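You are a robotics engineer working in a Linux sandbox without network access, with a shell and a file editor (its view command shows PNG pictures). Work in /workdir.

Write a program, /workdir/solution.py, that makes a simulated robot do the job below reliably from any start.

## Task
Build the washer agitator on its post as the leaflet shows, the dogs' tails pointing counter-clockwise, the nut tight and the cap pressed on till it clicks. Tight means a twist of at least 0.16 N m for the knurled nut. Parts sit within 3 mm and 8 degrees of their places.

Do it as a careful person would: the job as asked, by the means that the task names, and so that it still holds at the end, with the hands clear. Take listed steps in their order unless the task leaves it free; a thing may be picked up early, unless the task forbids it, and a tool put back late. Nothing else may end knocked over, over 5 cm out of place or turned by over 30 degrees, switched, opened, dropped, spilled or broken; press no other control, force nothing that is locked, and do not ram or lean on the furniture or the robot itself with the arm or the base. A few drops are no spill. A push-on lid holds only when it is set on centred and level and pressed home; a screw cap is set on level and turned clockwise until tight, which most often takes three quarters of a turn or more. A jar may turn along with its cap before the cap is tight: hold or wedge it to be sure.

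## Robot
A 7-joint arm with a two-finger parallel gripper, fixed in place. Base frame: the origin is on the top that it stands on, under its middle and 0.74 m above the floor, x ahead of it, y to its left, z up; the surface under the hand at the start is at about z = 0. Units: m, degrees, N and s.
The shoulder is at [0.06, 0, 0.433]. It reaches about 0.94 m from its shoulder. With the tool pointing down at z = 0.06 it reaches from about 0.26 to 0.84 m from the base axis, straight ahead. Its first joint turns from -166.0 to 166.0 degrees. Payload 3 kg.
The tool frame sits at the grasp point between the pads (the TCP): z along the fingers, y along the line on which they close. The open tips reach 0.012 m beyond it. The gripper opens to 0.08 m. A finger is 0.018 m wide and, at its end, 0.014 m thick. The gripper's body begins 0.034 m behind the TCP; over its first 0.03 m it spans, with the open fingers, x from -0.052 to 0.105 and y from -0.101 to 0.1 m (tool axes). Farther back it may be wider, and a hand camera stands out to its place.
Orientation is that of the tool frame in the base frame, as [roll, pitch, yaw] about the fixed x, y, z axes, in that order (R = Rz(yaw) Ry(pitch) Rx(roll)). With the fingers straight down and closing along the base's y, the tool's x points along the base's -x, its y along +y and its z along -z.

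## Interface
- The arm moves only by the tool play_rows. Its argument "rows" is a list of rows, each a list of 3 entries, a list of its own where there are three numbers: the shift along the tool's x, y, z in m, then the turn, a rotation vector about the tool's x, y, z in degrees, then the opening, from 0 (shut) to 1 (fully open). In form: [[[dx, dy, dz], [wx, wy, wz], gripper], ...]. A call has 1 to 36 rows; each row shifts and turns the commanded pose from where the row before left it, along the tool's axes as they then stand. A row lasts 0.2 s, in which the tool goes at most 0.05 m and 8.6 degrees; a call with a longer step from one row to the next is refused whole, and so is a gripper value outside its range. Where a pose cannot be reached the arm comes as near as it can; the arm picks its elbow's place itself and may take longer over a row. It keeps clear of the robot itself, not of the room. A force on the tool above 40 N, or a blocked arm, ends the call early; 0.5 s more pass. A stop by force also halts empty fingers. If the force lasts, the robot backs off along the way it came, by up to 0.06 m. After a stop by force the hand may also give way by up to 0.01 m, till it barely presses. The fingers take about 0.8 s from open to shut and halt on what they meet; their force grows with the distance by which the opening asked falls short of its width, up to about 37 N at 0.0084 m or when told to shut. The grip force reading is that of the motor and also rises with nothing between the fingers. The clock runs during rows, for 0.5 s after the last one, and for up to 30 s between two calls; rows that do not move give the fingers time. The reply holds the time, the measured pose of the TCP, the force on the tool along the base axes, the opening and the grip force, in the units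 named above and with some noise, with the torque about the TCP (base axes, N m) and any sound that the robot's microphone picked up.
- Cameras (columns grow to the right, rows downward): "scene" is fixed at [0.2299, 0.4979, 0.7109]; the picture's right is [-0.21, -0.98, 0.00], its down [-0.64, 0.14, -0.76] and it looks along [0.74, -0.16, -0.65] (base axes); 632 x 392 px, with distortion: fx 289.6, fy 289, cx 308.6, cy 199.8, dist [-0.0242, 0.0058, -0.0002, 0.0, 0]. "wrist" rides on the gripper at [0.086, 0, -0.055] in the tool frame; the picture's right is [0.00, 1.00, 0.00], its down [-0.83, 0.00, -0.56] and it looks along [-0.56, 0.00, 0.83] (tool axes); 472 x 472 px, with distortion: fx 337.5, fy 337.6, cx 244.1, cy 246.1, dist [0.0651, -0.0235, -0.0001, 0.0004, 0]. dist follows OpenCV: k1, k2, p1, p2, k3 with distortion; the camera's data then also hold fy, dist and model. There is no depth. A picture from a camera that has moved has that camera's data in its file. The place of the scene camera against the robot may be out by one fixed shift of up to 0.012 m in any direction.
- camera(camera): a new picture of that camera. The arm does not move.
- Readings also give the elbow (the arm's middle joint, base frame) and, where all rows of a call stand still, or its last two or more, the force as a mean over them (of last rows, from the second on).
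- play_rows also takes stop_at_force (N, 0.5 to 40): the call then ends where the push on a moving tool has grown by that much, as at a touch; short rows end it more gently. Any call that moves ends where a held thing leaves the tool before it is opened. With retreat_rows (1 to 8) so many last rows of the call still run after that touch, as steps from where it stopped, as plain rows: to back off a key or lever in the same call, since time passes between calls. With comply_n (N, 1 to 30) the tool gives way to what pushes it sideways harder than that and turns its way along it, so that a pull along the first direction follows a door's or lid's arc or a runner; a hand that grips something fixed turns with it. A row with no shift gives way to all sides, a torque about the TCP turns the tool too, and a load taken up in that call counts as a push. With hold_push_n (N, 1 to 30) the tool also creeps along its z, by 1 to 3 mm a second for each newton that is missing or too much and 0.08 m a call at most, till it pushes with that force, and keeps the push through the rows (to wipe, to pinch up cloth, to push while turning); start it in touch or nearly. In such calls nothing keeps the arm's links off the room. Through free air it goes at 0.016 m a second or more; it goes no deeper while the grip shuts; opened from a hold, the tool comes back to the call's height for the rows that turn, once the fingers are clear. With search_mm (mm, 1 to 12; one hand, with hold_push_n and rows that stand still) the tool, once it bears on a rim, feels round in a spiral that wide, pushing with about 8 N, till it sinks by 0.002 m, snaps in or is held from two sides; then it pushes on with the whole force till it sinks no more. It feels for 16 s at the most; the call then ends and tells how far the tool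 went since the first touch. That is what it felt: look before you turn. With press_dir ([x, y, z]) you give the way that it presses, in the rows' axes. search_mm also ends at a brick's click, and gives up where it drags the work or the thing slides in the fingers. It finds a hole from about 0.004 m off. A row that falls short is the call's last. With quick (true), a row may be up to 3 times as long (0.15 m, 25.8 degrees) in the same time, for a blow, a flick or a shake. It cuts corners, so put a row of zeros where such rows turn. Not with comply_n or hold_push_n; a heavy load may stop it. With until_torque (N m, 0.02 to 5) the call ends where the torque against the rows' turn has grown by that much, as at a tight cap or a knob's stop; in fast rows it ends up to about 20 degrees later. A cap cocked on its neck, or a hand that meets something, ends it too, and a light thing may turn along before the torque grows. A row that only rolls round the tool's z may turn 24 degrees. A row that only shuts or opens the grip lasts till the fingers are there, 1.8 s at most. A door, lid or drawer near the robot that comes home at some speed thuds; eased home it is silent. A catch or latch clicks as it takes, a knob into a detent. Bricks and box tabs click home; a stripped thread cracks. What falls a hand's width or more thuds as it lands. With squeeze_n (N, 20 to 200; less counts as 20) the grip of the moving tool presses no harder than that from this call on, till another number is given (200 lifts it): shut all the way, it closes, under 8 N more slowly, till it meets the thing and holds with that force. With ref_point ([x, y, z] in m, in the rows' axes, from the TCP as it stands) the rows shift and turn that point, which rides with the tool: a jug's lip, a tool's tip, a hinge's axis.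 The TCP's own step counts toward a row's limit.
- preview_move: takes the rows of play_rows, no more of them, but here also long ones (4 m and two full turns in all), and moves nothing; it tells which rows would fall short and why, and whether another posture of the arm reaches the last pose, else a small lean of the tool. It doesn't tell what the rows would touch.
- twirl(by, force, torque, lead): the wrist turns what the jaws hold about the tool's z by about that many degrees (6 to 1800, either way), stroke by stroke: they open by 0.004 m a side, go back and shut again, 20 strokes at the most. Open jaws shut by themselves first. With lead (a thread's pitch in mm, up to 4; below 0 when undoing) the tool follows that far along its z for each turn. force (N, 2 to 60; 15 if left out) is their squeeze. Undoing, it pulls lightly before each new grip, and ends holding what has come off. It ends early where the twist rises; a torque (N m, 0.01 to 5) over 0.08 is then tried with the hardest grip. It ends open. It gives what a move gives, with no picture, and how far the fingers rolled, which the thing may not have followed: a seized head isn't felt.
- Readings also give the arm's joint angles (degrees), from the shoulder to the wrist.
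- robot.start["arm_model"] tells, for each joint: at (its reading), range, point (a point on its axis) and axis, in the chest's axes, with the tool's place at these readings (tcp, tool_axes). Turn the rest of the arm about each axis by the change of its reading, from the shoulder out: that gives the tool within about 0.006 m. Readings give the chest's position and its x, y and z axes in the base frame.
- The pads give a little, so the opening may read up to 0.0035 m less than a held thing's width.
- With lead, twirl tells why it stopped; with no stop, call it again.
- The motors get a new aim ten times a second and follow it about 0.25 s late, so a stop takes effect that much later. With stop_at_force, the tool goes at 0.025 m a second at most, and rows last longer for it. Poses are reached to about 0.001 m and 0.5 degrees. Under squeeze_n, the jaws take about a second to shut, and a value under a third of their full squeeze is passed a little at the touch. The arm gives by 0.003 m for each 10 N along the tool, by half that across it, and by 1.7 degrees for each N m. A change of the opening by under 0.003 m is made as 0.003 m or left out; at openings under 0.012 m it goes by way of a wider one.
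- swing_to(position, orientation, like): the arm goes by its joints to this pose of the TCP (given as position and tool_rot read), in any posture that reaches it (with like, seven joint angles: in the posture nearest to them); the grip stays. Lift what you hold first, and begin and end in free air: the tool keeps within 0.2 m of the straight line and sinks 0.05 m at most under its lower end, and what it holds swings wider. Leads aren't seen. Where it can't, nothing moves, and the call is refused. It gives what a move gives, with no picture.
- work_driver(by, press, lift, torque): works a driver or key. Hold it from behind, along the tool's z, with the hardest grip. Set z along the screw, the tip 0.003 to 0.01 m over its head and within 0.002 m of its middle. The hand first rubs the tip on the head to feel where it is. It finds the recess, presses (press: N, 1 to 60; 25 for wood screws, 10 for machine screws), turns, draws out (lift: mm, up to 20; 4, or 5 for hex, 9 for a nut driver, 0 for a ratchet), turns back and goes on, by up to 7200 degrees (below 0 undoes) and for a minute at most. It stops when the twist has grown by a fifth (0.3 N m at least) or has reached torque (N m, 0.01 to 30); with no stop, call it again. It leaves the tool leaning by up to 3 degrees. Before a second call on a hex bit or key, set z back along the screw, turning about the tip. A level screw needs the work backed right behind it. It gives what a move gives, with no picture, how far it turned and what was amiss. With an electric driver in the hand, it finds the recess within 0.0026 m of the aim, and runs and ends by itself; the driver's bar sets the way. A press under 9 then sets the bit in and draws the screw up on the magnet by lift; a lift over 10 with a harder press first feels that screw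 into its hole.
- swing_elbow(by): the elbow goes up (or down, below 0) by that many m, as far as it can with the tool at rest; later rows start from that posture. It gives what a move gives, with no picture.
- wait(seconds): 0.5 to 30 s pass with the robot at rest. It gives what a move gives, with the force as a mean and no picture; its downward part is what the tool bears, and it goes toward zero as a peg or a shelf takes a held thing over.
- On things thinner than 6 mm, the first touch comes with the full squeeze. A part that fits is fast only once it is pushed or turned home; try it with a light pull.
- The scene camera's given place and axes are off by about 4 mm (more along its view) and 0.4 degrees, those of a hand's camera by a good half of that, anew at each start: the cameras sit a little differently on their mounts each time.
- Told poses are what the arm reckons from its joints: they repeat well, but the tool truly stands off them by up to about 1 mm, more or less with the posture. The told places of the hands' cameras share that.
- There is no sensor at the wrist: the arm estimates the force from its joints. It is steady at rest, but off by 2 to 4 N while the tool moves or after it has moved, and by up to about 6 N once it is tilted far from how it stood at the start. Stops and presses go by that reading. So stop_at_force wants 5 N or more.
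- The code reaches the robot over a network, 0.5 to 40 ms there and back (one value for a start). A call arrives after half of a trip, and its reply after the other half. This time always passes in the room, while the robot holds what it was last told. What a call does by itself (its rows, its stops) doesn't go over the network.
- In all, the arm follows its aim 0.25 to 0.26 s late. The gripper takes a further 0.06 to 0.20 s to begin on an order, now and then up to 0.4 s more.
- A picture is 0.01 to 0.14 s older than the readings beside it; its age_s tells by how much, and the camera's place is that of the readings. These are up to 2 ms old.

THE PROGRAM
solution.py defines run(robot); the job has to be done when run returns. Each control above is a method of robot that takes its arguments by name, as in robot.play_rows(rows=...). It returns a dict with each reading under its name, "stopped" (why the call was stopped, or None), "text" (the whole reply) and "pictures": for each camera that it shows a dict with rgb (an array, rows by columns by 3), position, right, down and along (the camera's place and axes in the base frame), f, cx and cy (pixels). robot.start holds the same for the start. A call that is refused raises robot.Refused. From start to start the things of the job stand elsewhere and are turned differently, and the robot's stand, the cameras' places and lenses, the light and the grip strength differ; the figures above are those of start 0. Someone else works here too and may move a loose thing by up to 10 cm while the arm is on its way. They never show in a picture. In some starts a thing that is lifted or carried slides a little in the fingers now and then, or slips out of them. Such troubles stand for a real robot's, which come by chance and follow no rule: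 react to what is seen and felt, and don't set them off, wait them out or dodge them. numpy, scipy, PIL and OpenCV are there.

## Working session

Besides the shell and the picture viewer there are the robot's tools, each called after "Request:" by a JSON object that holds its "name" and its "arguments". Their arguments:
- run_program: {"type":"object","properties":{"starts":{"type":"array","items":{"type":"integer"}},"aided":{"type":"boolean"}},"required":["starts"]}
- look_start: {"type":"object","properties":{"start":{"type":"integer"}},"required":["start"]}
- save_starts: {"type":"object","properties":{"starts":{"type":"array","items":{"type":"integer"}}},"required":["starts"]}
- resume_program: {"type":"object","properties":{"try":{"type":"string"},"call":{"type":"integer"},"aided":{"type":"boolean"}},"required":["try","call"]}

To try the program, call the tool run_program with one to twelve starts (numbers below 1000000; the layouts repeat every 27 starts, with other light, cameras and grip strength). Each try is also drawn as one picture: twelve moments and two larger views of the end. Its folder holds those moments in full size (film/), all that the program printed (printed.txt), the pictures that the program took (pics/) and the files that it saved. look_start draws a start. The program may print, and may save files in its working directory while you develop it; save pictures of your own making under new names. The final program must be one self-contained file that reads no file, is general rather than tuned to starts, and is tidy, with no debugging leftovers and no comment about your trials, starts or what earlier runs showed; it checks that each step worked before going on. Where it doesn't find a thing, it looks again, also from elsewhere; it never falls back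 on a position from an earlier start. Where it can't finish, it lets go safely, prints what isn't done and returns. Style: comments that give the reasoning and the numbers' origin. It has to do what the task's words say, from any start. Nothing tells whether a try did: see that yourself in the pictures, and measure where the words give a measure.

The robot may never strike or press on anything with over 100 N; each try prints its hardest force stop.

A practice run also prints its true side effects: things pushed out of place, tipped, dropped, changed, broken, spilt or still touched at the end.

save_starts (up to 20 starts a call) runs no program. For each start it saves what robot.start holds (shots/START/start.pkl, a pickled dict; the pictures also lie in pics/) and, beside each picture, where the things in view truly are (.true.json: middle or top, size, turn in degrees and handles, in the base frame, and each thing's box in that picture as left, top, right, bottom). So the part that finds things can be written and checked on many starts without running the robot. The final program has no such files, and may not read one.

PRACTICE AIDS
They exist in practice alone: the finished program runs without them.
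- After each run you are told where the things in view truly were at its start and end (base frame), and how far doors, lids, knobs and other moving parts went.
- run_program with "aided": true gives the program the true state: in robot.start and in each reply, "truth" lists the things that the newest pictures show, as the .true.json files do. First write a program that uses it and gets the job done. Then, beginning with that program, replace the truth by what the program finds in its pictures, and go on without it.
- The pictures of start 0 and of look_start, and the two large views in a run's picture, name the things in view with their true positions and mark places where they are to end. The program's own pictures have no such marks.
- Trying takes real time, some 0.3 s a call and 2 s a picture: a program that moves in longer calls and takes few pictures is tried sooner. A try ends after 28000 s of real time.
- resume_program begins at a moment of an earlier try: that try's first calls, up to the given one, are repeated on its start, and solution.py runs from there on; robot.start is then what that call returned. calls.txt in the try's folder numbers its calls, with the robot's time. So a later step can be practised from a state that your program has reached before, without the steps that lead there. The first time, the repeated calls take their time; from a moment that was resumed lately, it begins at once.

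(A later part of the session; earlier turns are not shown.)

```bash
cd /workdir; cat src/a_head.py src/b_arm.py
```

```text
"""Builds the washer agitator on its post, in the order of the leaflet:
bearing ring, ratchet cam, four dogs, dog keeper, spiral auger, knurled nut, cap.

The hand camera finds the base and the parts. Each part is looked at again just before it is
gripped, is measured in the hand together with the place it goes to, is lowered under a force
guard and is looked at once more after the hand has let go.

Lengths are in metres and angles in radians, unless a name or a comment says otherwise.
"""
import itertools
from contextlib import suppress
from dataclasses import dataclass, replace
from functools import cached_property

import cv2
import numpy as np
from scipy.optimize import least_squares
from scipy.spatial import cKDTree
from scipy.spatial.transform import Rotation

UP = np.array([0.0, 0.0, 1.0])
DEG = np.pi / 180


class Trouble(Exception):
    """Something did not go as planned; the message says what."""


# ---------------------------------------------------------------------------------------------
# Geometry
# ---------------------------------------------------------------------------------------------

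def level(angle):
    """The level unit vector(s) at this angle from the base's x axis."""
    return np.stack([np.cos(angle), np.sin(angle), np.zeros_like(angle, dtype=float)], axis=-1)


def bearing(vector):
    return np.arctan2(vector[1], vector[0])


def wrap(angle, period=2 * np.pi):
    return (angle + period / 2) % period - period / 2


def turn(rotation_vector):
    return Rotation.from_rotvec(rotation_vector).as_matrix()


def turn_vector(matrix):
    return Rotation.from_matrix(matrix).as_rotvec()


def level_distance(a, b):
    return np.hypot(a[0] - b[0], a[1] - b[1])


def ramp(value, low, high):
    """0 at low, 1 at high, straight in between."""
    return np.clip((value - low) / (high - low), 0, 1)


@dataclass
class Pose:
    """A place p and axes R (as columns). a * b chains poses; a(points) maps points."""
    p: np.ndarray
    R: np.ndarray

    @staticmethod
    def upright(place, yaw=0.0):
        return Pose(np.array(place, float), turn(UP * yaw))

    def __mul__(self, other):
        return Pose(self.p + self.R @ other.p, self.R @ other.R)

    def __call__(self, points):
        return np.asarray(points, float) @ self.R.T + self.p

    def inverse(self):
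        return Pose(-self.R.T @ self.p, self.R.T)

    def shifted(self, by):
        return Pose(self.p + by, self.R)

    def raised(self, by):
        return self.shifted(UP * by)

    def at_height(self, z):
        return self.raised(z - self.p[2])

    @property
    def yaw(self):
        return bearing(self.R[:, 0])

    @property
    def lean(self):
        """The angle between the pose's z axis and the vertical."""
        return np.arccos(np.clip(self.R[2, 2], -1, 1))


def hand_axes(heading, tilt):
    """Tool axes with the fingers closing level. The camera's side of the hand faces `heading`;
    `tilt` leans the hand away from that side, which lifts the camera over the work."""
    ahead = level(heading)
    x = np.cos(tilt) * ahead + np.sin(tilt) * UP
    z = np.sin(tilt) * ahead - np.cos(tilt) * UP
    return np.column_stack([x, np.cross(z, x), z])


def heading_and_tilt(axes):
    return bearing(np.cross(UP, axes[:, 1])), np.arcsin(np.clip(axes[2, 0], -1, 1))


# ---------------------------------------------------------------------------------------------
# The arm: its joints, the room that it needs, and its moves
# ---------------------------------------------------------------------------------------------

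FULL_OPENING = 0.08
UNSEEN_HEIGHT = 0.29  # until the table has been seen, the hand stays over its tallest thing, the leaflet
STAND = np.array([(-0.20, -0.145), (0.155, 0.215)])  # two corners of the robot's own plate, as the hand camera shows it


class Kinematics:
    """The arm's model from robot.start, for many postures at once."""

    def __init__(self, start):
        model, chest = start["arm_model"], np.array(start["chest position"], float)
        self.at = np.radians(model["at"])
        self.low, self.high = np.radians(model["range"]).T
        self.points = np.array(model["point"]) + chest
        self.axes = np.array(model["axis"]) / np.linalg.norm(model["axis"], axis=1)[:, None]
        self.tool = Pose(np.array(model["tcp"]) + chest, turn(turn_vector(np.transpose(model["tool_axes"]))))
        self.shoulder = self.points[0]

    def forward(self, joints):
        """The TCP's places and axes, and each joint's point and axis."""
        R, p = np.tile(np.eye(3), (len(joints), 1, 1)), np.zeros((len(joints), 3))
        points, axes = [], []
        for point, axis, angle in zip(self.points, self.axes, (joints - self.at).T):
            points.append(p + R @ point)
            axes.append(R @ axis)
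            R = R @ turn(angle[:, None] * axis)
            p = points[-1] - R @ point
        return p + R @ self.tool.p, R @ self.tool.R, np.stack(points, 1), np.stack(axes, 1)

    def stand_off(self, joints, offsets):
        """What takes a told pose to the true one, if the joints truly stand at these offsets from their readings."""
        read, true = (Pose(p, R) for p, R in zip(*self.forward(np.array([joints, joints + offsets]))[:2]))
        return true * read.inverse()

    def azimuth(self, place):
        return bearing(place - self.shoulder)

    def radius(self, place):
        return level_distance(place, self.shoulder)

    def solve(self, poses, seeds):
        """The posture nearest to each seed that reaches each pose, and its ease: 1 where it is far
        from the joints' limits and from losing a direction of motion, 0 where there is none."""
        places, axes = np.array([pose.p for pose in poses]), np.array([pose.R for pose in poses])
        joints = np.array(seeds, float)
        freedom = np.array([1, 1, 0.15, 1, 1, 1, 1])  # the third joint swings the elbow down: spare it
        for _ in range(30):
            p, R, points, directions = self.forward(joints)
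            # 0.3 m for each radian makes turns and shifts comparable.
            error = np.hstack([places - p, 0.3 * turn_vector(axes @ R.transpose(0, 2, 1))])
            slopes = np.concatenate([np.cross(directions, p[:, None] - points), 0.3 * directions], 2)
            spared = slopes * freedom[:, None]
            step = freedom * (spared @ np.linalg.solve(spared.transpose(0, 2, 1) @ spared + 2e-5 * np.eye(6),
                                                       error[..., None]))[..., 0]
            step *= np.minimum(1, 0.4 / np.maximum(np.abs(step).max(axis=1, keepdims=True), 1e-9))
            joints = np.clip(joints + step, self.low, self.high)
        slack = np.minimum(joints - self.low, self.high - joints).min(axis=1)
        weakest = np.linalg.svd(slopes, compute_uv=False)[:, -1]
        ease = np.minimum(ramp(slack, 1 * DEG, 15 * DEG), ramp(weakest, 0.015, 0.06))
        return joints, ease * (np.linalg.norm(error, axis=1) < 3e-4)

    def seeds(self, pose):
        """Rough elbow-up postures for a pose: the forearm unrolled, and rolled either way."""
        azimuth, middle = self.azimuth(pose.p), (self.low[6] + self.high[6]) / 2
        # The last joint stands at 0 with the camera toward the robot; a rolled forearm takes a share of its turn.
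        roll = azimuth + np.pi - heading_and_tilt(pose.R)[0]
        return [[azimuth, 25 * DEG, 0, 110 * DEG, forearm, 35 * DEG, middle + wrap(roll - 0.9 * forearm - middle)]
                for forearm in (0, 80 * DEG, -80 * DEG)]


def hand_boxes(opening):
    """The hand as boxes (pose in the tool frame, half sizes), from its given spans and from side views."""
    def box(middle, half, pitch=0.0):
        return Pose(np.array(middle), turn([0, pitch * DEG, 0])), np.array(half)

    boxes = [box((0.006, 0, -0.067), (0.019, 0.102, 0.033), -10),  # body, which thickens toward the wrist
             box((-0.006, 0, -0.067), (0.019, 0.102, 0.033), 10),
             box((0, 0, -0.120), (0.042, 0.042, 0.035)),  # flange
             box((0, 0, -0.130), (0.036, 0.100, 0.030)),  # the handle on one side of it and the plug on the other
             box((-0.041, 0, -0.062), (0.012, 0.018, 0.020)),  # block on the side without the camera
             box((0.089, 0, -0.064), (0.016, 0.016, 0.012), -34),  # camera
             box((0.050, 0, -0.085), (0.030, 0.006, 0.006), -22)]  # its bracket
    for side in (-1, 1):  # the fingers come last
        boxes += [box((0, side * (opening / 2 + 0.007), 0.001), (0.009, 0.007, 0.011)),
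                  box((0, side * (opening / 2 + 0.017), -0.022), (0.011, 0.011, 0.012))]
    return boxes


BOX_CORNERS = np.array([(x, y, z) for x in (-1, 1) for y in (-1, 1) for z in (-1, 1)])


def cylinder_points(radius, low, high, spacing=0.008):
    """Points on the wall and the top of an upright cylinder."""
    rings = [(radius, z) for z in np.linspace(low, high, 2 + int((high - low) / spacing))]
    rings += [(r, high) for r in np.arange(0, radius, spacing * 1.5)]
    return np.vstack([level(np.linspace(0, 2 * np.pi, 4 + int(2 * np.pi * r / spacing), endpoint=False)) * r + UP * z
                      for r, z in rings])


def sheet_points(corner, side_a, side_b, spacing):
    a, b = (np.linspace(0, 1, 2 + int(np.linalg.norm(side) / spacing))[:, None] * side for side in (side_a, side_b))
    return (np.asarray(corner) + a[:, None] + b[None]).reshape(-1, 3)


def distance_to_line(points, a, b):
    """How near the points come to the stretch from a to b."""
    share = np.clip((points - a) @ (b - a) / np.sum((b - a) ** 2), 0, 1)
    return np.linalg.norm(points - a - share[:, None] * (b - a), axis=1).min()


class Room:
    """What the arm must keep clear of: named clouds of points, a floor, and walls."""

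    def __init__(self, kinematics):
        self.kinematics = kinematics
        self.floor = UNSEEN_HEIGHT
        self.walls = []  # for each a point on it, its normal toward the robot, and its height
        size = np.diag([*(STAND[1] - STAND[0]), 0])
        plate = [sheet_points((*STAND[0], z), size[0], size[1], 0.018) for z in (0.07, 0.10)]
        self.clouds = {"stand": np.vstack(plate + [cylinder_points(0.08, 0.10, 0.40, 0.03) + kinematics.shoulder * [1, 1, 0]])}

    def points(self, skip=()):
        return np.vstack([cloud for name, cloud in self.clouds.items() if name not in skip])

    def clearance(self, poses, joints, opening, skip=(), load=()):
        """For each pose, the least distance of the hand, the forearm and the load from anything.
        The load is a list of cylinders in the tool frame. It and the fingers may come down to the floor."""
        points = self.points(skip)
        boxes = hand_boxes(opening)
        corners = np.vstack([frame(BOX_CORNERS * half) for frame, half in boxes[:-4]])
        result = []
        for pose, link, axis in zip(poses, *self.kinematics.forward(np.asarray(joints))[2:]):
            near = pose.inverse()(points[np.linalg.norm(points - pose([0, 0, -0.05]), axis=1) < 0.2])
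            gaps = [0.1, pose(corners)[:, 2].min() - self.floor]
            for frame, half in boxes:
                gaps.append(np.linalg.norm(np.maximum(np.abs(frame.inverse()(near)) - half, 0), axis=1).min(initial=1))
            for frame, radius, low, high in load:
                x, y, z = frame.inverse()(near).T
                gaps.append(np.hypot(np.maximum(np.hypot(x, y) - radius, 0), z - np.clip(z, low, high)).min(initial=1))
            # The wrist and the forearm as capsules, with the links' radii. The forearm holds the wrist from one side.
            back, wrist, elbow, fork = pose([0, 0, -0.24]), link[5], link[3], link[5] + 0.08 * axis[5]
            for a, b, radius in ((pose([0, 0, -0.16]), back, 0.052), (link[6], wrist, 0.06), (wrist, elbow, 0.065),
                                 (fork, fork - 0.15 * axis[4], 0.052)):
                gaps += [distance_to_line(points, a, b) - radius, min(a[2], b[2]) - radius - self.floor]
            for point, normal, height in self.walls:
                for ends, radius in ((pose(corners), 0.0), (np.array([back, wrist, elbow, fork]), 0.07)):
                    gaps.append(np.maximum((ends - point) @ normal, ends[:, 2] - height).min() - radius)
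            result.append(min(gaps))
        return np.array(result)


def between(a, b, step, angle=7 * DEG):
    """Poses from just after a up to b, at most `step` and `angle` apart."""
    swing = turn_vector(b.R @ a.R.T)
    count = int(np.ceil(max(np.linalg.norm(b.p - a.p) / step, np.linalg.norm(swing) / angle, 1e-6)))
    return [Pose(a.p + (b.p - a.p) * k / count, turn(swing * k / count) @ a.R) for k in range(1, count + 1)]


@dataclass
class Approach:
    """Poses that the hand goes through in straight lines, from a free one in to the work."""
    poses: list
    cost: float = 0.0
    joints: np.ndarray = None  # the posture at the first pose, once it is planned
    label: object = None


class Arm:
    """The robot with its last readings. Rows count from the commanded pose, so that is kept as `aim`."""

    def __init__(self, robot):
        self.robot = robot
        self.kinematics = Kinematics(robot.start)
        self.room = Room(self.kinematics)
        self.sounds = ""  # all that has been heard since this was last emptied
        self.joint_offsets = np.zeros(7)  # found by Bench.calibrate
        self.read(robot.start)
        self.aim = self.pose
        self.asked_opening = FULL_OPENING
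        self.load = ()
        self.variety = 0.0  # chance costs up to this size make a retry take another way
        self.chance = np.random.default_rng(0)
        self.hub = None  # a high pose and its posture from which the whole table can be reached
        self.mount = self.pose.inverse() * Picture(robot.start["pictures"]["wrist"]).camera

    def read(self, reply):
        self.reply = reply
        self.joints = np.radians(reply["joint angles"])
        told = Pose(np.array(reply["position"], float), Rotation.from_euler("xyz", reply["tool_rot"], degrees=True).as_matrix())
        self.pose = self.kinematics.stand_off(self.joints, self.joint_offsets) * told
        self.opening, self.grip_force = reply["opening"], reply["grasp_force"]
        self.sounds += reply.get("heard", "")

    def call(self, control, **arguments):
        """Uses one of the robot's controls. Gives the reason for a stop, or None."""
        try:
            self.read(getattr(self.robot, control)(**arguments))
        except self.robot.Refused as refusal:
            self.aim = self.pose
            raise Trouble(f"{control} was refused ({refusal})") from refusal
        return self.reply["stopped"]

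    def look(self):
        return Picture(self.robot.camera(camera="wrist")["pictures"]["wrist"], self)

    def play(self, poses, **options):
        """One row for each pose. Gives the reason for a stop, or None."""
        for first in range(0, len(poses), 36):
            rows = []
            for pose in poses[first:first + 36]:
                step = self.aim.inverse() * pose
                rows.append([step.p.tolist(), np.degrees(turn_vector(step.R)).tolist(), self.asked_opening / FULL_OPENING])
                self.aim = pose
            stopped = self.call("play_rows", rows=rows, **options)
            if stopped or "hold_push_n" in options:
                self.aim = self.pose
            if stopped:
                return stopped
        return None

    def move(self, *goals, step=0.02, **options):
        """Straight moves through free air, ending at rest."""
        poses = [self.aim]
        for goal in goals:
            poses += between(poses[-1], goal, step)
        self.check_arrival(self.play(poses[1:] + poses[-1:] * 2, **options))

    def check_arrival(self, stopped):
        off = self.aim.inverse() * self.pose
        miss, twist = np.linalg.norm(off.p), np.linalg.norm(turn_vector(off.R))
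        if stopped or miss > 0.0015 or twist > 1 * DEG:  # more than the arm's own scatter: the aim has been lost
            self.aim = self.pose
        if stopped or miss > 0.005 or twist > 3 * DEG:
            raise Trouble(f"a move was cut short ({stopped or 'out of reach'})")

    def set_opening(self, opening, **options):
        self.asked_opening = opening
        self.play([self.aim], **options)

    def swing(self, goal, joints, halvings=3):
        """Goes by the joints. swing_to refuses some long ways; their halves it takes."""
        way = np.linspace(self.joints, joints, 9)
        places, axes = self.kinematics.forward(way)[:2]
        told = self.kinematics.stand_off(joints, self.joint_offsets).inverse() * goal
        try:
            stopped = self.call("swing_to", position=told.p.tolist(), like=np.degrees(joints).tolist(),
                                orientation=Rotation.from_matrix(told.R).as_euler("xyz", degrees=True).tolist())
        except Trouble:
            if not halvings:
                raise
            self.swing(Pose(places[4], axes[4]), way[4], halvings - 1)
            self.swing(goal, joints, halvings - 1)
        else:
            self.aim = goal
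            self.check_arrival(stopped)

    def choose(self, approaches, opening, skip=()):
        """The approach that is easiest for the arm and clearest of other things, or None."""
        kin = self.kinematics
        tries = [(approach, seed) for approach in approaches for seed in kin.seeds(approach.poses[0])]
        if not tries:
            return None
        postures, ease = [[seed for _, seed in tries]], 1.0
        for stage in range(len(approaches[0].poses)):
            joints, stage_ease = kin.solve([approach.poses[stage] for approach, _ in tries], postures[-1])
            if stage:  # a posture that changes much on the short way in is near a flip of the wrist
                stage_ease = stage_ease * ramp(-np.abs(joints - postures[-1]).max(axis=1), -50 * DEG, -25 * DEG)
            postures.append(joints)
            ease = np.minimum(ease, stage_ease)
        postures = np.stack(postures[1:], axis=1)
        first = postures[:, 0]
        costs = (np.array([approach.cost for approach, _ in tries]) + 3 * (1 - ease) + 0.3 * first[:, 4] ** 2
                 + 3 * np.abs(first[:, 2]) + 0.1 * np.abs(first - self.joints).max(axis=1)
                 + self.variety * self.chance.random(len(tries)))
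        best = None
        for k in np.argsort(costs):
            if best is not None and costs[k] > best.cost:
                break
            if ease[k] <= 0:
                continue
            approach = tries[k][0]
            poses, joints = approach.poses[:1], [first[k]]
            for stage, goal in enumerate(approach.poses[1:]):
                leg = between(poses[-1], goal, 0.02)
                poses = poses + leg
                joints += list(np.linspace(*postures[k, stage:stage + 2], len(leg) + 1)[1:])
            gap = self.room.clearance(poses, joints, opening, skip).min()
            cost = costs[k] + 3 * ramp(-gap, -0.012, -0.003)
            if gap > 0.003 and (best is None or cost < best.cost):
                best = Approach(approach.poses, cost, first[k], approach.label)
        return best

    def is_clear(self, pose):
        """Whether a pose near the present one can be reached and is clear of all things."""
        joints, ease = self.kinematics.solve([pose], [self.joints])
        return ease[0] > 0 and self.room.clearance([pose], joints, self.asked_opening)[0] > 0.002

    def least_gap(self, first, last):
        """How near the arm and its load come to anything between two postures."""
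        joints = np.linspace(first, last, 2 + int(np.abs(last - first).max() / (2 * DEG)))
        poses = [Pose(p, R) for p, R in zip(*self.kinematics.forward(joints)[:2])]
        lowest = [pose.p[2] - 0.015 for pose in poses]
        lowest += [(pose * frame).p[2] - radius * np.sin((pose * frame).lean) for pose in poses for frame, radius, _, _ in self.load[:1]]
        gaps = self.room.clearance(poses, joints, max(self.opening, self.asked_opening), load=self.load)
        return min(gaps.min(), min(lowest) - self.room.floor)

    def route(self, goal, goal_joints):
        """Up, across and down: the lowest such way that is clear, as a list of (pose, posture); or None."""
        start = self.aim
        lowest = min(start.p[2], goal.p[2])
        for height in [lowest] + [z for z in (0.10, 0.14, 0.18, 0.22, 0.27, 0.33, 0.42) if z > lowest]:
            a, b = (pose.at_height(max(height, pose.p[2])) for pose in (start, goal))
            (first, last), ease = self.kinematics.solve([a, b], [self.joints, goal_joints])
            rises, sinks = start.p[2] < height, goal.p[2] < height
            if (rises and ease[0] <= 0) or (sinks and ease[1] <= 0):
                continue
            # The short legs begin or end near the work; the long one is known only as well as the arm's model.
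            legs = ((first, last, 0.018), (self.joints, first, 0.002), (last, goal_joints, 0.002))
            if all(self.least_gap(p, q) > margin for p, q, margin in legs):
                return [(a, first)] * int(rises) + [(b, last)] + [(goal, goal_joints)] * int(sinks)
        return None

    def travel(self, approach):
        """Goes to the first pose of a planned approach; by way of the hub if there is no direct way."""
        goal = (approach.poses[0], approach.joints)
        direct = self.route(*goal)
        for stop in [goal] if direct or self.hub is None else [self.hub, goal]:
            way = direct or self.route(*stop)
            if way is None:
                raise Trouble("there is no clear way for the arm")
            for pose, joints in way:
                self.swing(pose, joints)
```

```bash
cd /workdir; cat src/e_parts.py src/f_bench.py
```

```text
# ---------------------------------------------------------------------------------------------
# The parts. Their sizes were measured from pictures taken from several sides, good to about
# 0.3 mm. A part's frame lies at its foot, on its bore.
# ---------------------------------------------------------------------------------------------

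@dataclass(eq=False)
class Kind:
    name: str
    edges: Edges
    solids: tuple  # upright cylinders that make up its bulk: (radius, from z, to z[, x, y])
    looks: tuple  # for score_map
    period: float = 0.0  # the turn after which it looks the same; 0 if it is round
    width: float = 0.0  # between the pads
    finger_floor: float = 0.0  # the fingers must stay above this height over its foot
    seat: float = 0.0  # the height of its foot over the table when it is in its place
    entry: float = 0.0  # the height of its foot at which it meets something that fits closely
    tilts: tuple = ()  # the hand's tilts (degrees) with which it can be brought to its place, best first
    across: float = 0.0  # for a part that is not round: `width` is along its y axis, and this along its x axis
    middle: tuple = (0, 0, 0)  # halfway between its ends
    roll: int = 0  # for a part that has fallen over: the way (1 or -1) to turn it about its y axis

    @cached_property
    def radius(self):
        return max(radius + np.linalg.norm(middle) for radius, _, _, *middle in self.solids)

    @cached_property
    def height(self):
        return max(solid[2] for solid in self.solids)

    def cylinders(self, pose):
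        return [(pose * Pose.upright([*(middle or (0, 0)), 0]), radius, low, high) for radius, low, high, *middle in self.solids]

    def blockers(self, pose):
        """The solids, made a little slimmer and lower so that they don't hide their own edges."""
        return [(frame, radius - 0.0004, low, high - 0.0002) for frame, radius, low, high in self.cylinders(pose)]


@dataclass(eq=False)
class Thing:
    kind: Kind
    pose: Pose

    def cloud(self):
        return np.vstack([frame(cylinder_points(*size)) for frame, *size in self.kind.cylinders(self.pose)])


POST_TIP = 0.142
# The feet of the cam's four tall pins, in its frame.
PINS = [Pose.upright([0, 0, 0.004], k * 90 * DEG) * Pose.upright([0.028, 0, 0]) for k in range(4)]

BASE = Kind(
    "base", period=90 * DEG,
    edges=lines([(0.085, -0.085), (0.085, 0.085)], 0.004, 18).fourfold() + circle(0.076, 0.009, 48) + circle(0.049, 0.050, 48),
    solids=((0.076, 0, 0.009), (0.049, 0, 0.050), (0.012, 0.050, 0.059), (0.007, 0.059, 0.087), (0.005, 0.087, POST_TIP)),
    looks=(("white", 0.0, 0.045, 0.050, 1), ("not table", 0.065, 0.082, 0.004, 2), ("table", 0.125, 0.150, 0.0, 2)))

# The first three go far down the post. The hand's body is 0.034 m behind the TCP and 0.019 m thick
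# to either side, so it passes the 0.005 m post only when tilted by 40 degrees or more.
RING = Kind(
    "bearing ring", width=0.054, seat=0.050, entry=0.059, tilts=(44,),
    edges=circle(0.027, 0.010, 48) + circle(0.0126, 0.010, 24) + circle(0.027, 0, 32, foot=1) + circle(0.0124, 0, 24, foot=-1),
    solids=((0.027, 0, 0.010),),
    looks=(("dark", 0.014, 0.025, 0.010, 3), ("table", 0.034, 0.043, 0.005, 1)))

CAM = Kind(
    "ratchet cam", period=90 * DEG, width=0.023, finger_floor=0.017, seat=0.060, entry=0.087, tilts=(44,),
    edges=circle(0.040, 0.004, 48) + circle(0.0115, 0.034, 24)
    + (lines([(0.0063, -0.0063), (0.0063, 0.0063)], 0.034, 4)  # the square bore
       + lines([(0.0263, 0.0067), (0.0338, 0.0067), (0.030, 0.020), (0.0263, 0.0067)], 0.004, 4)  # a white arrow
       + circle(0.0024, 0.018, 6, middle=PINS[0].p[:2])).fourfold(),
    solids=((0.040, 0, 0.004), (0.0115, 0.004, 0.034), *((0.0024, 0.004, 0.018, *pin.p[:2]) for pin in PINS)),
    looks=(("blue", 0.012, 0.027, 0.004, 1), ("blue", 0.032, 0.038, 0.004, 2), ("not blue", 0.045, 0.053, 0.004, 2),
           ("table", 0.047, 0.057, 0.0, 0.5)))

# A dog's tail points along its y axis and its teeth face its x axis. On the pin at the cam's +x,
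# turned like the cam, its tail lies over the white arrow and points counter-clockwise. It is gripped
# end to end, since no finger fits between it and the hub.
DOG_OUTLINE = (circle(0.0064, 0, 14, foot=1, span=(170, 360)) + lines([(0.0064, 0), (0.0063, 0.0086)], 0, 5, foot=1)
               + lines([(0.0058, 0.0114), (0.0066, 0.0139)], 0, 1, foot=1) + lines([(0.0051, 0.0147), (0.0055, 0.0175)], 0, 1, foot=1)
               + lines([(0.0039, 0.0207), (0.0003, 0.0206)], 0, 2, foot=1)
               + lines([(0.0003, 0.0206), (-0.0030, 0.0088), (-0.0061, 0.0020)], 0, 7, foot=1))
DOG_BORE = circle(0.0028, 0, 16)
DOG = Kind(
    "ratchet dog", period=360 * DEG, width=0.027, across=0.0128, middle=(0.001, 0.0071, 0),
    seat=0.064, entry=0.078, tilts=(45, 35, 22, 10, 0),
    edges=prism(DOG_OUTLINE, DOG_BORE, 0.012, Pose.upright([0, 0, 0])),
    solids=((0.0064, 0, 0.012), (0.0045, 0, 0.012, 0.0018, 0.009), (0.003, 0, 0.012, 0.0025, 0.017)),
    looks=(("yellow", 0.0, 0.006, 0.010, 1), ("table", 0.020, 0.028, 0.005, 1.5)))
# On the cam, a dog's foot is easily mixed up with the arrow and the shade beside it.
DOG_TOP = replace(DOG, edges=DOG.edges[DOG.edges.points[:, 2] > 0.006])
DOG_HEAD = circle(0.0046, 0.012, 8, span=(160, 380)).points

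KEEPER = Kind(
    "dog keeper", width=0.036, finger_floor=0.003, seat=0.078, entry=0.094, tilts=(44,),
    edges=circle(0.039, 0.003, 48) + circle(0.018, 0.015, 28) + circle(0.0119, 0.015, 28),
    solids=((0.039, 0, 0.003), (0.018, 0.003, 0.015)),
    looks=(("white", 0.021, 0.036, 0.003, 2), ("not white", 0.0, 0.008, 0.015, 1), ("table", 0.044, 0.054, 0.0, 1)))

AUGER = Kind(
    "spiral auger", width=0.054, finger_floor=0.060, seat=0.050, entry=0.069, tilts=(35, 20, 48, 0),
    edges=circle(0.0054, 0.0751, 24) + circle(0.0212, 0.0825, 24) + circle(0.0241, 0.0801, 24)
    + circle(0.0267, 0.0758, 24, foot=1) + circle(0.0454, 0.051, 40),
    solids=((0.060, 0, 0.030), (0.046, 0.030, 0.050), (0.027, 0.050, 0.075)),
    looks=(("white", 0.008, 0.042, 0.065, 2), ("not table", 0.0, 0.045, 0.060, 2), ("table", 0.072, 0.085, 0.035, 1)))

# The nut ends 6 mm deep in the auger's recess, so it is gripped by its upper half; it is turned
# about the tool's z, so the hand must be upright.
NUT = Kind(
    "knurled nut", width=0.027, finger_floor=0.008, seat=0.127, entry=POST_TIP, tilts=(0,),
    edges=circle(0.0135, 0.020, 32) + circle(0.0066, 0.020, 20) + circle(0.0039, 0.020, 14) + circle(0.0135, 0, 24, foot=1),
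    solids=((0.0135, 0, 0.020),),
    looks=(("dark", 0.007, 0.012, 0.016, 2), ("table", 0.022, 0.030, 0.010, 2)))

CAP = Kind(
    "cap", width=0.055, finger_floor=0.004, seat=0.126, entry=0.132, tilts=(0, 20, 35, 48),
    edges=circle(0.0275, 0, 48, foot=1) + wall(0.0275, 0.004, 0.018)
    + rounding(0.0237, 0.0222, 0.0038, 0.0038, (2, 52)) + rounding(0, 0.0269, 0.0236, 0.0064, (62, 86)),
    solids=((0.0275, 0, 0.0235), (0.015, 0.0235, 0.031)),
    looks=(("blue", 0.0, 0.025, 0.025, 2), ("not blue", 0.035, 0.042, 0.016, 2), ("table", 0.042, 0.052, 0.010, 0.5)))


def dog_on_side(way, droop):
    """A dog rolled about its length by a quarter turn; its tail then sinks to the table by `droop`."""
    rest = Pose(np.array([-0.006 * way, 0, 0.0064]), turn([0, way * 90 * DEG, 0]) @ turn(UP * droop))
    head = wall(0.0064, 0.002, 0.010)
    tip = Edges(np.array([(0.0024 - 0.0018 * way, 0.0206, z) for z in np.linspace(0.001, 0.011, 6)]), np.tile(UP, (6, 1)), np.zeros((6, 3)))
    return replace(DOG, edges=prism(DOG_OUTLINE, DOG_BORE, 0.012, rest) + (head[head.points[:, 1] < 0] + tip).placed(rest),
                   solids=((0.005, 0, 0.012), (0.005, 0, 0.004, 0, 0.015)), middle=(0, 0.0071, 0), roll=-way)


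def nut_on_side():
    """The nut resting on its knurls. Its top, with the brass insert, faces x; its underside has a chamfered bore."""
    rest = Pose(np.array([-0.010, 0, 0.0137]), turn([0, 90 * DEG, 0]))
    ends = [replace(circle(radius, z, 20), facing=np.tile(way * UP, (20, 1))) for radius, z, way in ((0.0066, 0.020, 1), (0.005, 0, -1))]
    flanks = [lines([(-0.010, y), (0.010, y)], 0.0137, 4) for y in (-0.0137, 0.0137)]
    body = prism(circle(0.0135, 0, 32, foot=1), circle(0.0039, 0, 8), 0.020, rest)
    return replace(NUT, edges=sum(flanks, body + (ends[0] + ends[1]).placed(rest)), solids=((0.010, 0, 0.026),),
                   period=360 * DEG, across=0.020, finger_floor=0.003, roll=-1)


# The wide parts land flat after a fall, but the small ones may tip over.
FALLEN = (
    dog_on_side(1, 2 * DEG), dog_on_side(-1, 20 * DEG), nut_on_side(),
    replace(DOG, edges=prism(DOG_OUTLINE, DOG_BORE, 0.012, Pose(UP * 0.012, turn([0, np.pi, 0]))),
            solids=((0.0064, 0, 0.012), (0.003, 0, 0.012, -0.0025, 0.017)), middle=(-0.001, 0.0071, 0), roll=-1))

STEPS = (RING, CAM, DOG, DOG, DOG, DOG, KEEPER, AUGER, NUT, CAP)  # the leaflet's order


# ---------------------------------------------------------------------------------------------
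# The bench: where the base, the leaflet and the parts are
# ---------------------------------------------------------------------------------------------

TINY = 1e-5  # a range for what is not to be fitted
# Shares of a thing's edges in sight. A right pose matches over half of them, a wrong one mostly under a quarter.
GOOD_MATCH = 0.35  # enough to tell that a thing is there
FAIR_MATCH = 0.45  # enough to steer by
SURE_MATCH = 0.6  # needed after a wide search, which finds some match anywhere
HEADINGS = np.arange(0, 360, 15) * DEG


def table_map(pictures, name, places):
    """For places on the table, the largest share of a colour class in any picture."""
    return np.max([picture.sample(picture.usable * picture.classes[name], places) for picture in pictures], axis=0)


class Bench:
    """What has been seen on the table. The arm's Room is kept in step with it."""

    def __init__(self, arm):
        self.arm = arm
        self.base = None
        self.loose = []  # parts that lie on the table
        self.stack = []  # parts that are in their places
        start = arm.robot.start["pictures"]
        self.survey_pictures = [Picture(start["scene"]), Picture(start["wrist"], arm)]
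        self.leaflet = None  # the middle of its foot, with x pointing toward the wall
        self.let_downs = []  # (part's name, place) where a closer look did not show what the survey had

    def put(self, thing, pose=None):
        thing.pose = pose or thing.pose
        self.arm.room.clouds[thing] = thing.cloud()

    def forget(self, thing):
        self.arm.room.clouds.pop(thing, None)
        for things in (self.loose, self.stack):
            if thing in things:
                things.remove(thing)

    def add_to_stack(self, part, seat):
        self.forget(part)
        self.stack.append(part)
        self.put(part, seat)

    def lying_about(self, kind):
        return [thing for thing in self.loose if thing.kind.name == kind.name]

    def over_base(self, place):
        return level_distance(place, self.base.pose.p) < 0.05

    def ground(self, places):
        """The height of what lies under these places: the table, the base's plate, or a wide face of the stack."""
        base = self.base.pose
        x, y, _ = np.moveaxis(base.inverse()(places), -1, 0)
        height = base.p[2] + 0.004 * (np.maximum(np.abs(x), np.abs(y)) < 0.085)
        for thing in (self.base, *self.stack):
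            for frame, radius, _, top in thing.kind.cylinders(thing.pose):
                if radius > 0.02:
                    height = np.maximum(height, np.where(np.hypot(x, y) < radius, frame.p[2] + top, -1))
        return height

    def go(self, poses, costs=None):
        """Goes to the best of these poses."""
        arm = self.arm
        costs = np.zeros(len(poses)) if costs is None else costs
        approach = arm.choose([Approach([pose], cost) for pose, cost in zip(poses, costs)], FULL_OPENING)
        if approach is None:
            raise Trouble("the arm has no clear pose to look from")
        arm.travel(approach)
        return approach

    def look_at(self, place, distance, tilts=(34, 20, 5, 55), facing=None, target=None):
        """A picture with the place in its middle, at the first of these tilts if that is easy. At 34 degrees the
        camera looks straight down. `facing` rates the headings. Views past things in front of the target are avoided."""
        poses, costs, others = [], [], self.arm.room.points([target])
        for heading, tilt in itertools.product(HEADINGS, tilts):
            camera = Pose(np.zeros(3), hand_axes(heading, tilt * DEG)) * self.arm.mount
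            eye = place - distance * camera.R[:, 2]
            poses.append(Pose(eye - camera.p, hand_axes(heading, tilt * DEG)))
            hidden = target and ramp(-distance_to_line(others, eye, place + UP * 0.012), -target.kind.radius - 0.01, 0)
            costs.append(abs(tilts[0] - tilt) / 30 + 5 * (hidden or 0) + (facing(heading) if facing else 0))
        self.go(poses, costs)
        return self.arm.look()

    def look_at_base(self, side, tilt, height=0.05):
        """A picture of the base, with the hand's camera side turned by `side` from the arm's own direction."""
        base = self.base.pose.p
        wanted = self.arm.kinematics.azimuth(base) + side * DEG
        return self.look_at(base + UP * height, 0.23, (tilt,), lambda heading: 4 * wrap(heading - wanted) ** 2)

    def look_around(self, place):
        """Six pictures from high over a place. Only the last joint turns, so the arm stays off the wall."""
        arm = self.arm
        toward_robot = arm.kinematics.azimuth(place) + np.pi
        hub = self.go([Pose(place * [1, 1, 0] + UP * 0.40, hand_axes(toward_robot, 0))])
        arm.hub = (hub.poses[0], hub.joints)
        pictures = []
        for roll in np.linspace(105, -195, 6) * DEG:
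            arm.swing(Pose(hub.poses[0].p, hand_axes(toward_robot - roll, 0)), np.append(hub.joints[:6], roll))
            pictures.append(arm.look())
        return pictures

    def survey(self):
        self.find_base()
        self.find_leaflet()
        self.find_parts()
        self.calibrate()
        self.search_table()

    def survey_again(self, thorough):
        self.survey_pictures = self.look_around(self.base.pose.p)
        self.search_table(thorough)

    def search_table(self, thorough=False):
        """Finds the loose parts. Takes pictures from more places if asked to, or as long as one is missing."""
        self.find_parts()
        for side in (180, 135, 225, 90, 270):
            if thorough or len(self.loose) + len(self.stack) < len(STEPS):
                with suppress(Trouble):  # a place that can't be looked at is left out
                    place = self.base.pose.p + 0.28 * level(self.leaflet.yaw + side * DEG)
                    self.survey_pictures.append(self.look_at(place, 0.36))
                    self.find_parts()

    def find_base(self):
        arm, pictures, tried = self.arm, list(self.survey_pictures), []
        for _ in range(4):
            places, score = score_map(pictures, BASE.looks, (0.3, 0), 0.75)
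            reach = np.linalg.norm(places - arm.kinematics.shoulder * [1, 1, 0], axis=-1)
            score *= (reach > 0.25) & (reach < 0.7) & (places[..., 0] > 0)
            for place in tried:
                score *= np.linalg.norm(places - place, axis=-1) > 0.08
            peaks = [place for value, place in best_places(places, score, 1, 0.1) if value > 0.1]
            tried.append(peaks[0] if peaks else arm.pose.p * [1, 1, 0])
            self.survey_pictures = self.look_around(tried[-1])
            pictures += self.survey_pictures
            for _, place in best_places(*score_map(self.survey_pictures, BASE.looks, tried[-1], 0.1), 1, 0.1):
                pose, match = max((locate(picture, BASE, Pose.upright(place), (0.012, 0.012, 0.002, TINY, TINY, 46 * DEG))
                                   for picture in self.survey_pictures[::2]), key=lambda found: found[1])
                if match > 0.4:
                    self.forget(self.base)
                    self.base = Thing(BASE, pose.at_height(0))
                    self.put(self.base)
                    return
        raise Trouble("the base was not found")

    def find_leaflet(self):
        """The leaflet's foot is a straight border, 0.42 m long, between the table and white paper. It
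        stands about square to the base's plate and faces it; it leans back toward the wall."""
        base, room, cell = self.base.pose, self.arm.room, 0.005
        best = (0.0, None, None)
        for side, skew in itertools.product(range(4), np.arange(-15, 16, 3) * DEG):
            frame = Pose.upright(base.p, base.yaw + side * 90 * DEG + skew)
            places = frame(table_grid((0.45, 0), 0.45, cell))
            white, table = (table_map(self.survey_pictures, name, places) for name in ("white", "table"))
            paper, front = (cv2.blur(image, (5, round(0.42 / cell)), borderType=cv2.BORDER_CONSTANT)
                            for image in (white * (1 - table), table))
            score = np.pad(paper[:, 6:] * front[:, :-6], ((0, 0), (3, 3)))
            top = np.unravel_index(np.argmax(score), score.shape)
            if score[top] > best[0]:
                best = (score[top], Pose(places[top], frame.R), level(base.yaw + side * 90 * DEG))
        score, foot, away = best
        if score < 0.25:
            raise Trouble("the leaflet was not found")
        room.clouds["leaflet"] = foot(sheet_points((-0.005, -0.225, 0), (0.193, 0, 0.270), (0, 0.45, 0), 0.012))
        # The strip along the wall holds other things, such as a box of detergent.
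        room.walls = [(foot.p + 0.27 * away, -away, np.inf), (foot.p + 0.09 * away, -away, 0.2)]
        room.floor, self.leaflet = 0.0, foot

    def likely_places(self, pictures, kind, middle, half, count):
        """The best (score, place) peaks for a loose part in a square on the table."""
        places, score = score_map(pictures, kind.looks, middle, half, self.ground)
        score *= np.linalg.norm(places - self.arm.kinematics.shoulder * [1, 1, 0], axis=-1) < 0.95
        # The corners of the robot's black plate look much like a dark part.
        score *= 1 - 0.6 * np.all((places[..., :2] > STAND[0] - 0.03) & (places[..., :2] < STAND[1] + 0.03), axis=-1)
        # Only a small part that has fallen can lie on the base, and only a dog's colour is not the base's own.
        score *= np.where(places[..., 2] > 0.003, {DOG.name: 0.8, NUT.name: 0.25}.get(kind.name, 0), 1)
        for dog in (thing for thing in self.stack if thing.kind is DOG):
            score *= np.linalg.norm(places - dog.pose(DOG.middle), axis=-1) > 0.022
        behind, beside, _ = np.moveaxis(self.leaflet.inverse()(places), -1, 0)
        score *= behind < np.where(np.abs(beside) < 0.22, 0.0, 0.08)  # the leaflet has pictures of the parts
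        for name, place in self.let_downs:
            score *= 1 - 0.5 * (name == kind.name) * (np.linalg.norm(places - place, axis=-1) < 0.02)
        return best_places(places, score, count, 0.03)

    def find_parts(self):
        """Finds the parts that are not yet in their places, in the survey's pictures."""
        for thing in list(self.loose):
            self.forget(thing)
        candidates, wanted = [], list(STEPS[len(self.stack):])
        for kind in dict.fromkeys(wanted):
            peaks = self.likely_places(self.survey_pictures, kind, self.base.pose.p, 0.58, wanted.count(kind) + 2)
            candidates += [(value, kind, place) for value, place in peaks]
        for value, kind, place in sorted(candidates, key=lambda candidate: -candidate[0]):
            taken = any(level_distance(place, thing.pose.p) < 0.6 * (kind.radius + thing.kind.radius) for thing in self.loose)
            if value > 0.1 and kind in wanted and not taken:
                wanted.remove(kind)
                self.loose.append(Thing(kind, Pose.upright(place)))
                self.put(self.loose[-1])

    def measure(self, thing, picture, postures, least=GOOD_MATCH):
        """Finds a loose thing near where it was last seen, and in which of these postures. Tells whether it is there."""
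        others = [other for other in (self.base, *self.stack, *self.loose) if other is not thing and other.kind.height > 0.03]
        best = 0.0
        for _, place in self.likely_places([picture], thing.kind, thing.pose.p, 0.025, 1):
            frame = Pose.upright([*place[:2], self.ground(place)])
            for kind in postures:
                # Shade moves the colour's centre of a large part. A dog's lies short of its middle.
                spread, twist = (0.007, 25 * DEG) if kind.period else (0.025, TINY)
                for yaw in np.arange(0, kind.period + TINY - twist / 2, 45 * DEG):
                    guess = frame * Pose.upright([0, 0, 0], yaw) * Pose.upright(-0.7 * np.array(kind.middle))
                    pose, match = locate(picture, kind, guess, (spread, spread, TINY, TINY, TINY, twist), others, frame)
                    if match > max(best, least):
                        thing.kind, best = kind, match
                        self.put(thing, pose)
        return best > 0

    def inspect(self, part):
        """Looks at a loose part from above, and measures it and its neighbours. Whether a small part has
        fallen over shows surely only from close by and from its side."""
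        postures = [kind for kind in dict.fromkeys(STEPS + FALLEN) if kind.name == part.kind.name]
        picture = self.look_at(part.pose.p + UP * part.kind.height / 2, 0.26, target=part)
        found = self.measure(part, picture, postures, SURE_MATCH if len(postures) > 1 else GOOD_MATCH)
        for thing in self.loose:
            if thing is not part and level_distance(thing.pose.p, part.pose.p) < 0.13:
                self.measure(thing, picture, [thing.kind])
        if found and len(postures) > 1:
            picture = self.look_at(part.pose(part.kind.middle), 0.16, (0, 15, 34, 50),
                                   lambda heading: 2 * abs(np.sin(heading - part.pose.yaw)) * bool(part.kind.period), part)
            found = self.measure(part, picture, postures, FAIR_MATCH)
        if not found:
            self.let_downs.append((part.kind.name, part.pose.p))
            raise Trouble(f"the {part.kind.name} is not where it was")

    def find_on_post(self, kind):
        """A part that has slipped out of the fingers may sit on the post, in its place or higher up.
        Its height is the one at which two pictures from opposite sides agree. Gives it, or None."""
        base, others = self.base.pose, [self.base, *self.stack]
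        first, second = (self.look_at_base(side, 0, kind.seat + kind.height) for side in (-90, 90))
        found, best = None, GOOD_MATCH
        for height in np.arange(kind.seat, kind.entry + 0.01, 0.003):
            pose, match = locate(first, kind, base.raised(height), (0.007, 0.007, TINY, TINY, TINY, kind.period / 2 + TINY), others)
            pose, again = locate(second, kind, pose, (0.001, 0.001, 0.002, 6 * DEG, 6 * DEG, 3 * DEG if kind.period else TINY), others)
            colour = score_map([first, second], kind.looks[:1], pose.p, 0.002, lambda _: pose.p[2])[1].max()
            if min(match, again) > best and colour > 0.3:
                found, best = Thing(kind, pose), min(match, again)
        return found

    def find_dogs(self):
        """The dogs that are on the cam's pins, seen from straight over the post. The cam's middle in the same
        picture takes out the arm's own error."""
        cam, heading = self.stack[STEPS.index(CAM)].pose, heading_and_tilt(self.arm.aim.R)[0]
        picture = self.look_at(cam.p, 0.20, (34,), lambda other: 0.3 * wrap(other - heading) ** 2)
        error = locate(picture, CAM, cam, (0.003, 0.003, TINY, TINY, TINY, 6 * DEG), [self.base])[0].p - cam.p
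        dogs = []
        for pin in PINS:
            pose, match = locate(picture, DOG_TOP, cam.shifted(error) * pin, (0.003, 0.004, TINY, TINY, TINY, 45 * DEG), [self.base])
            # A bare pin and its arrow match in part, but round it red is 0.6 of blue, and on a dog twice as much as blue.
            red, _, blue = picture.sample(picture.rgb, pose(DOG_HEAD)[None])[0].mean(axis=0)
            if match > GOOD_MATCH and red > 1.2 * blue:
                dogs.append(Thing(DOG, pose.shifted(-error)))
        return dogs

    def free_spots(self, part):
        """Places on the table with room round them, at an easy distance for the arm; the best first."""
        cell, kin = 0.01, self.arm.kinematics
        places = table_grid(self.base.pose.p, 0.45, cell)
        bare = table_map(self.survey_pictures, "table", places) > 0.6
        to_edge = cv2.distanceTransform(bare.astype(np.uint8), cv2.DIST_L2, 5) * cell
        to_others = cKDTree(self.arm.room.points([part])[:, :2]).query(places[..., :2])[0]
        reach = np.linalg.norm(places - kin.shoulder * [1, 1, 0], axis=-1)
        aside = np.abs(wrap(bearing(np.moveaxis(places - kin.shoulder, -1, 0)) - kin.azimuth(self.base.pose.p)))
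        score = (1 + np.minimum(to_others, 0.13) - 0.3 * np.maximum(np.abs(reach - 0.56) - 0.1, 0)
                 - 0.03 * np.linalg.norm(places - part.pose.p, axis=-1))
        score *= (to_edge > part.kind.radius + 0.02) & (to_others > part.kind.radius + 0.03) & (aside < 40 * DEG)
        spots = []
        while len(spots) < 4 and score.max() > 0:
            spots.append(places[np.unravel_index(np.argmax(score), score.shape)] + UP * self.base.pose.p[2])
            score *= np.linalg.norm(places - spots[-1], axis=-1) > 0.07
        return spots

    def calibrate(self):
        """The camera sits a few millimetres off its told place, and the tool about one. The base, whose sizes are
        known, is seen from near and far and from several sides. That gives the camera's place on the hand (six
        numbers), the base's on the table (four) and the offsets of the joints (seven)."""
        arm, base = self.arm, self.base.pose
        pictures = self.survey_pictures + [self.look_at_base(*view) for view in ((-90, 44), (180, 44), (180, 0), (90, 44))]

        def mount_for(x):
            return arm.mount * Pose(x[:3], turn(x[3:6]))

        def poses_for(x):
            pose = Pose.upright(base.p + x[6:9], base.yaw + x[9])
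            return [(arm.kinematics.stand_off(picture.joints, x[10:]) * picture.tool * mount_for(x), pose) for picture in pictures]

        # An offset of 0.03 degrees in the shoulder or elbow, or of 0.1 in the wrist, moves the tool by about 0.4 mm.
        sigmas = [0.003, 0.003, 0.005] + [0.4 * DEG] * 3 + [0.005, 0.005, 0.001, 2 * DEG] + [0.03 * DEG] * 4 + [0.1 * DEG] * 3
        # Each picture by itself gives the base's place to about 1 mm; the fit of all edges starts from those places.
        seen = [picture.camera.inverse()(locate(picture, BASE, base, (0.018, 0.018, 0.012, TINY, TINY, 1 * DEG))[0].p)
                for picture in pictures]

        def misses(x):
            return np.concatenate([x / sigmas] + [(camera.inverse()(pose.p) - place) / 0.001
                                                  for (camera, pose), place in zip(poses_for(x), seen)])

        start = least_squares(misses, np.zeros(len(sigmas)), x_scale=sigmas, loss="soft_l1").x
        x, match = fit_edges(pictures, BASE.edges, BASE.blockers, poses_for, sigmas, start, (5, 3, 2, 2))
        if match < FAIR_MATCH:
            raise Trouble("the base's outline does not fit its pictures")
        for picture, (camera, pose) in zip(pictures, poses_for(x)):
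            picture.camera = camera
        self.put(self.base, pose)
        arm.room.clouds["plate"] = pose(sheet_points((-0.085, -0.085, 0.005), (0.17, 0, 0), (0, 0.17, 0), 0.006))
        arm.mount, arm.joint_offsets = mount_for(x), arm.joint_offsets + x[10:]
```

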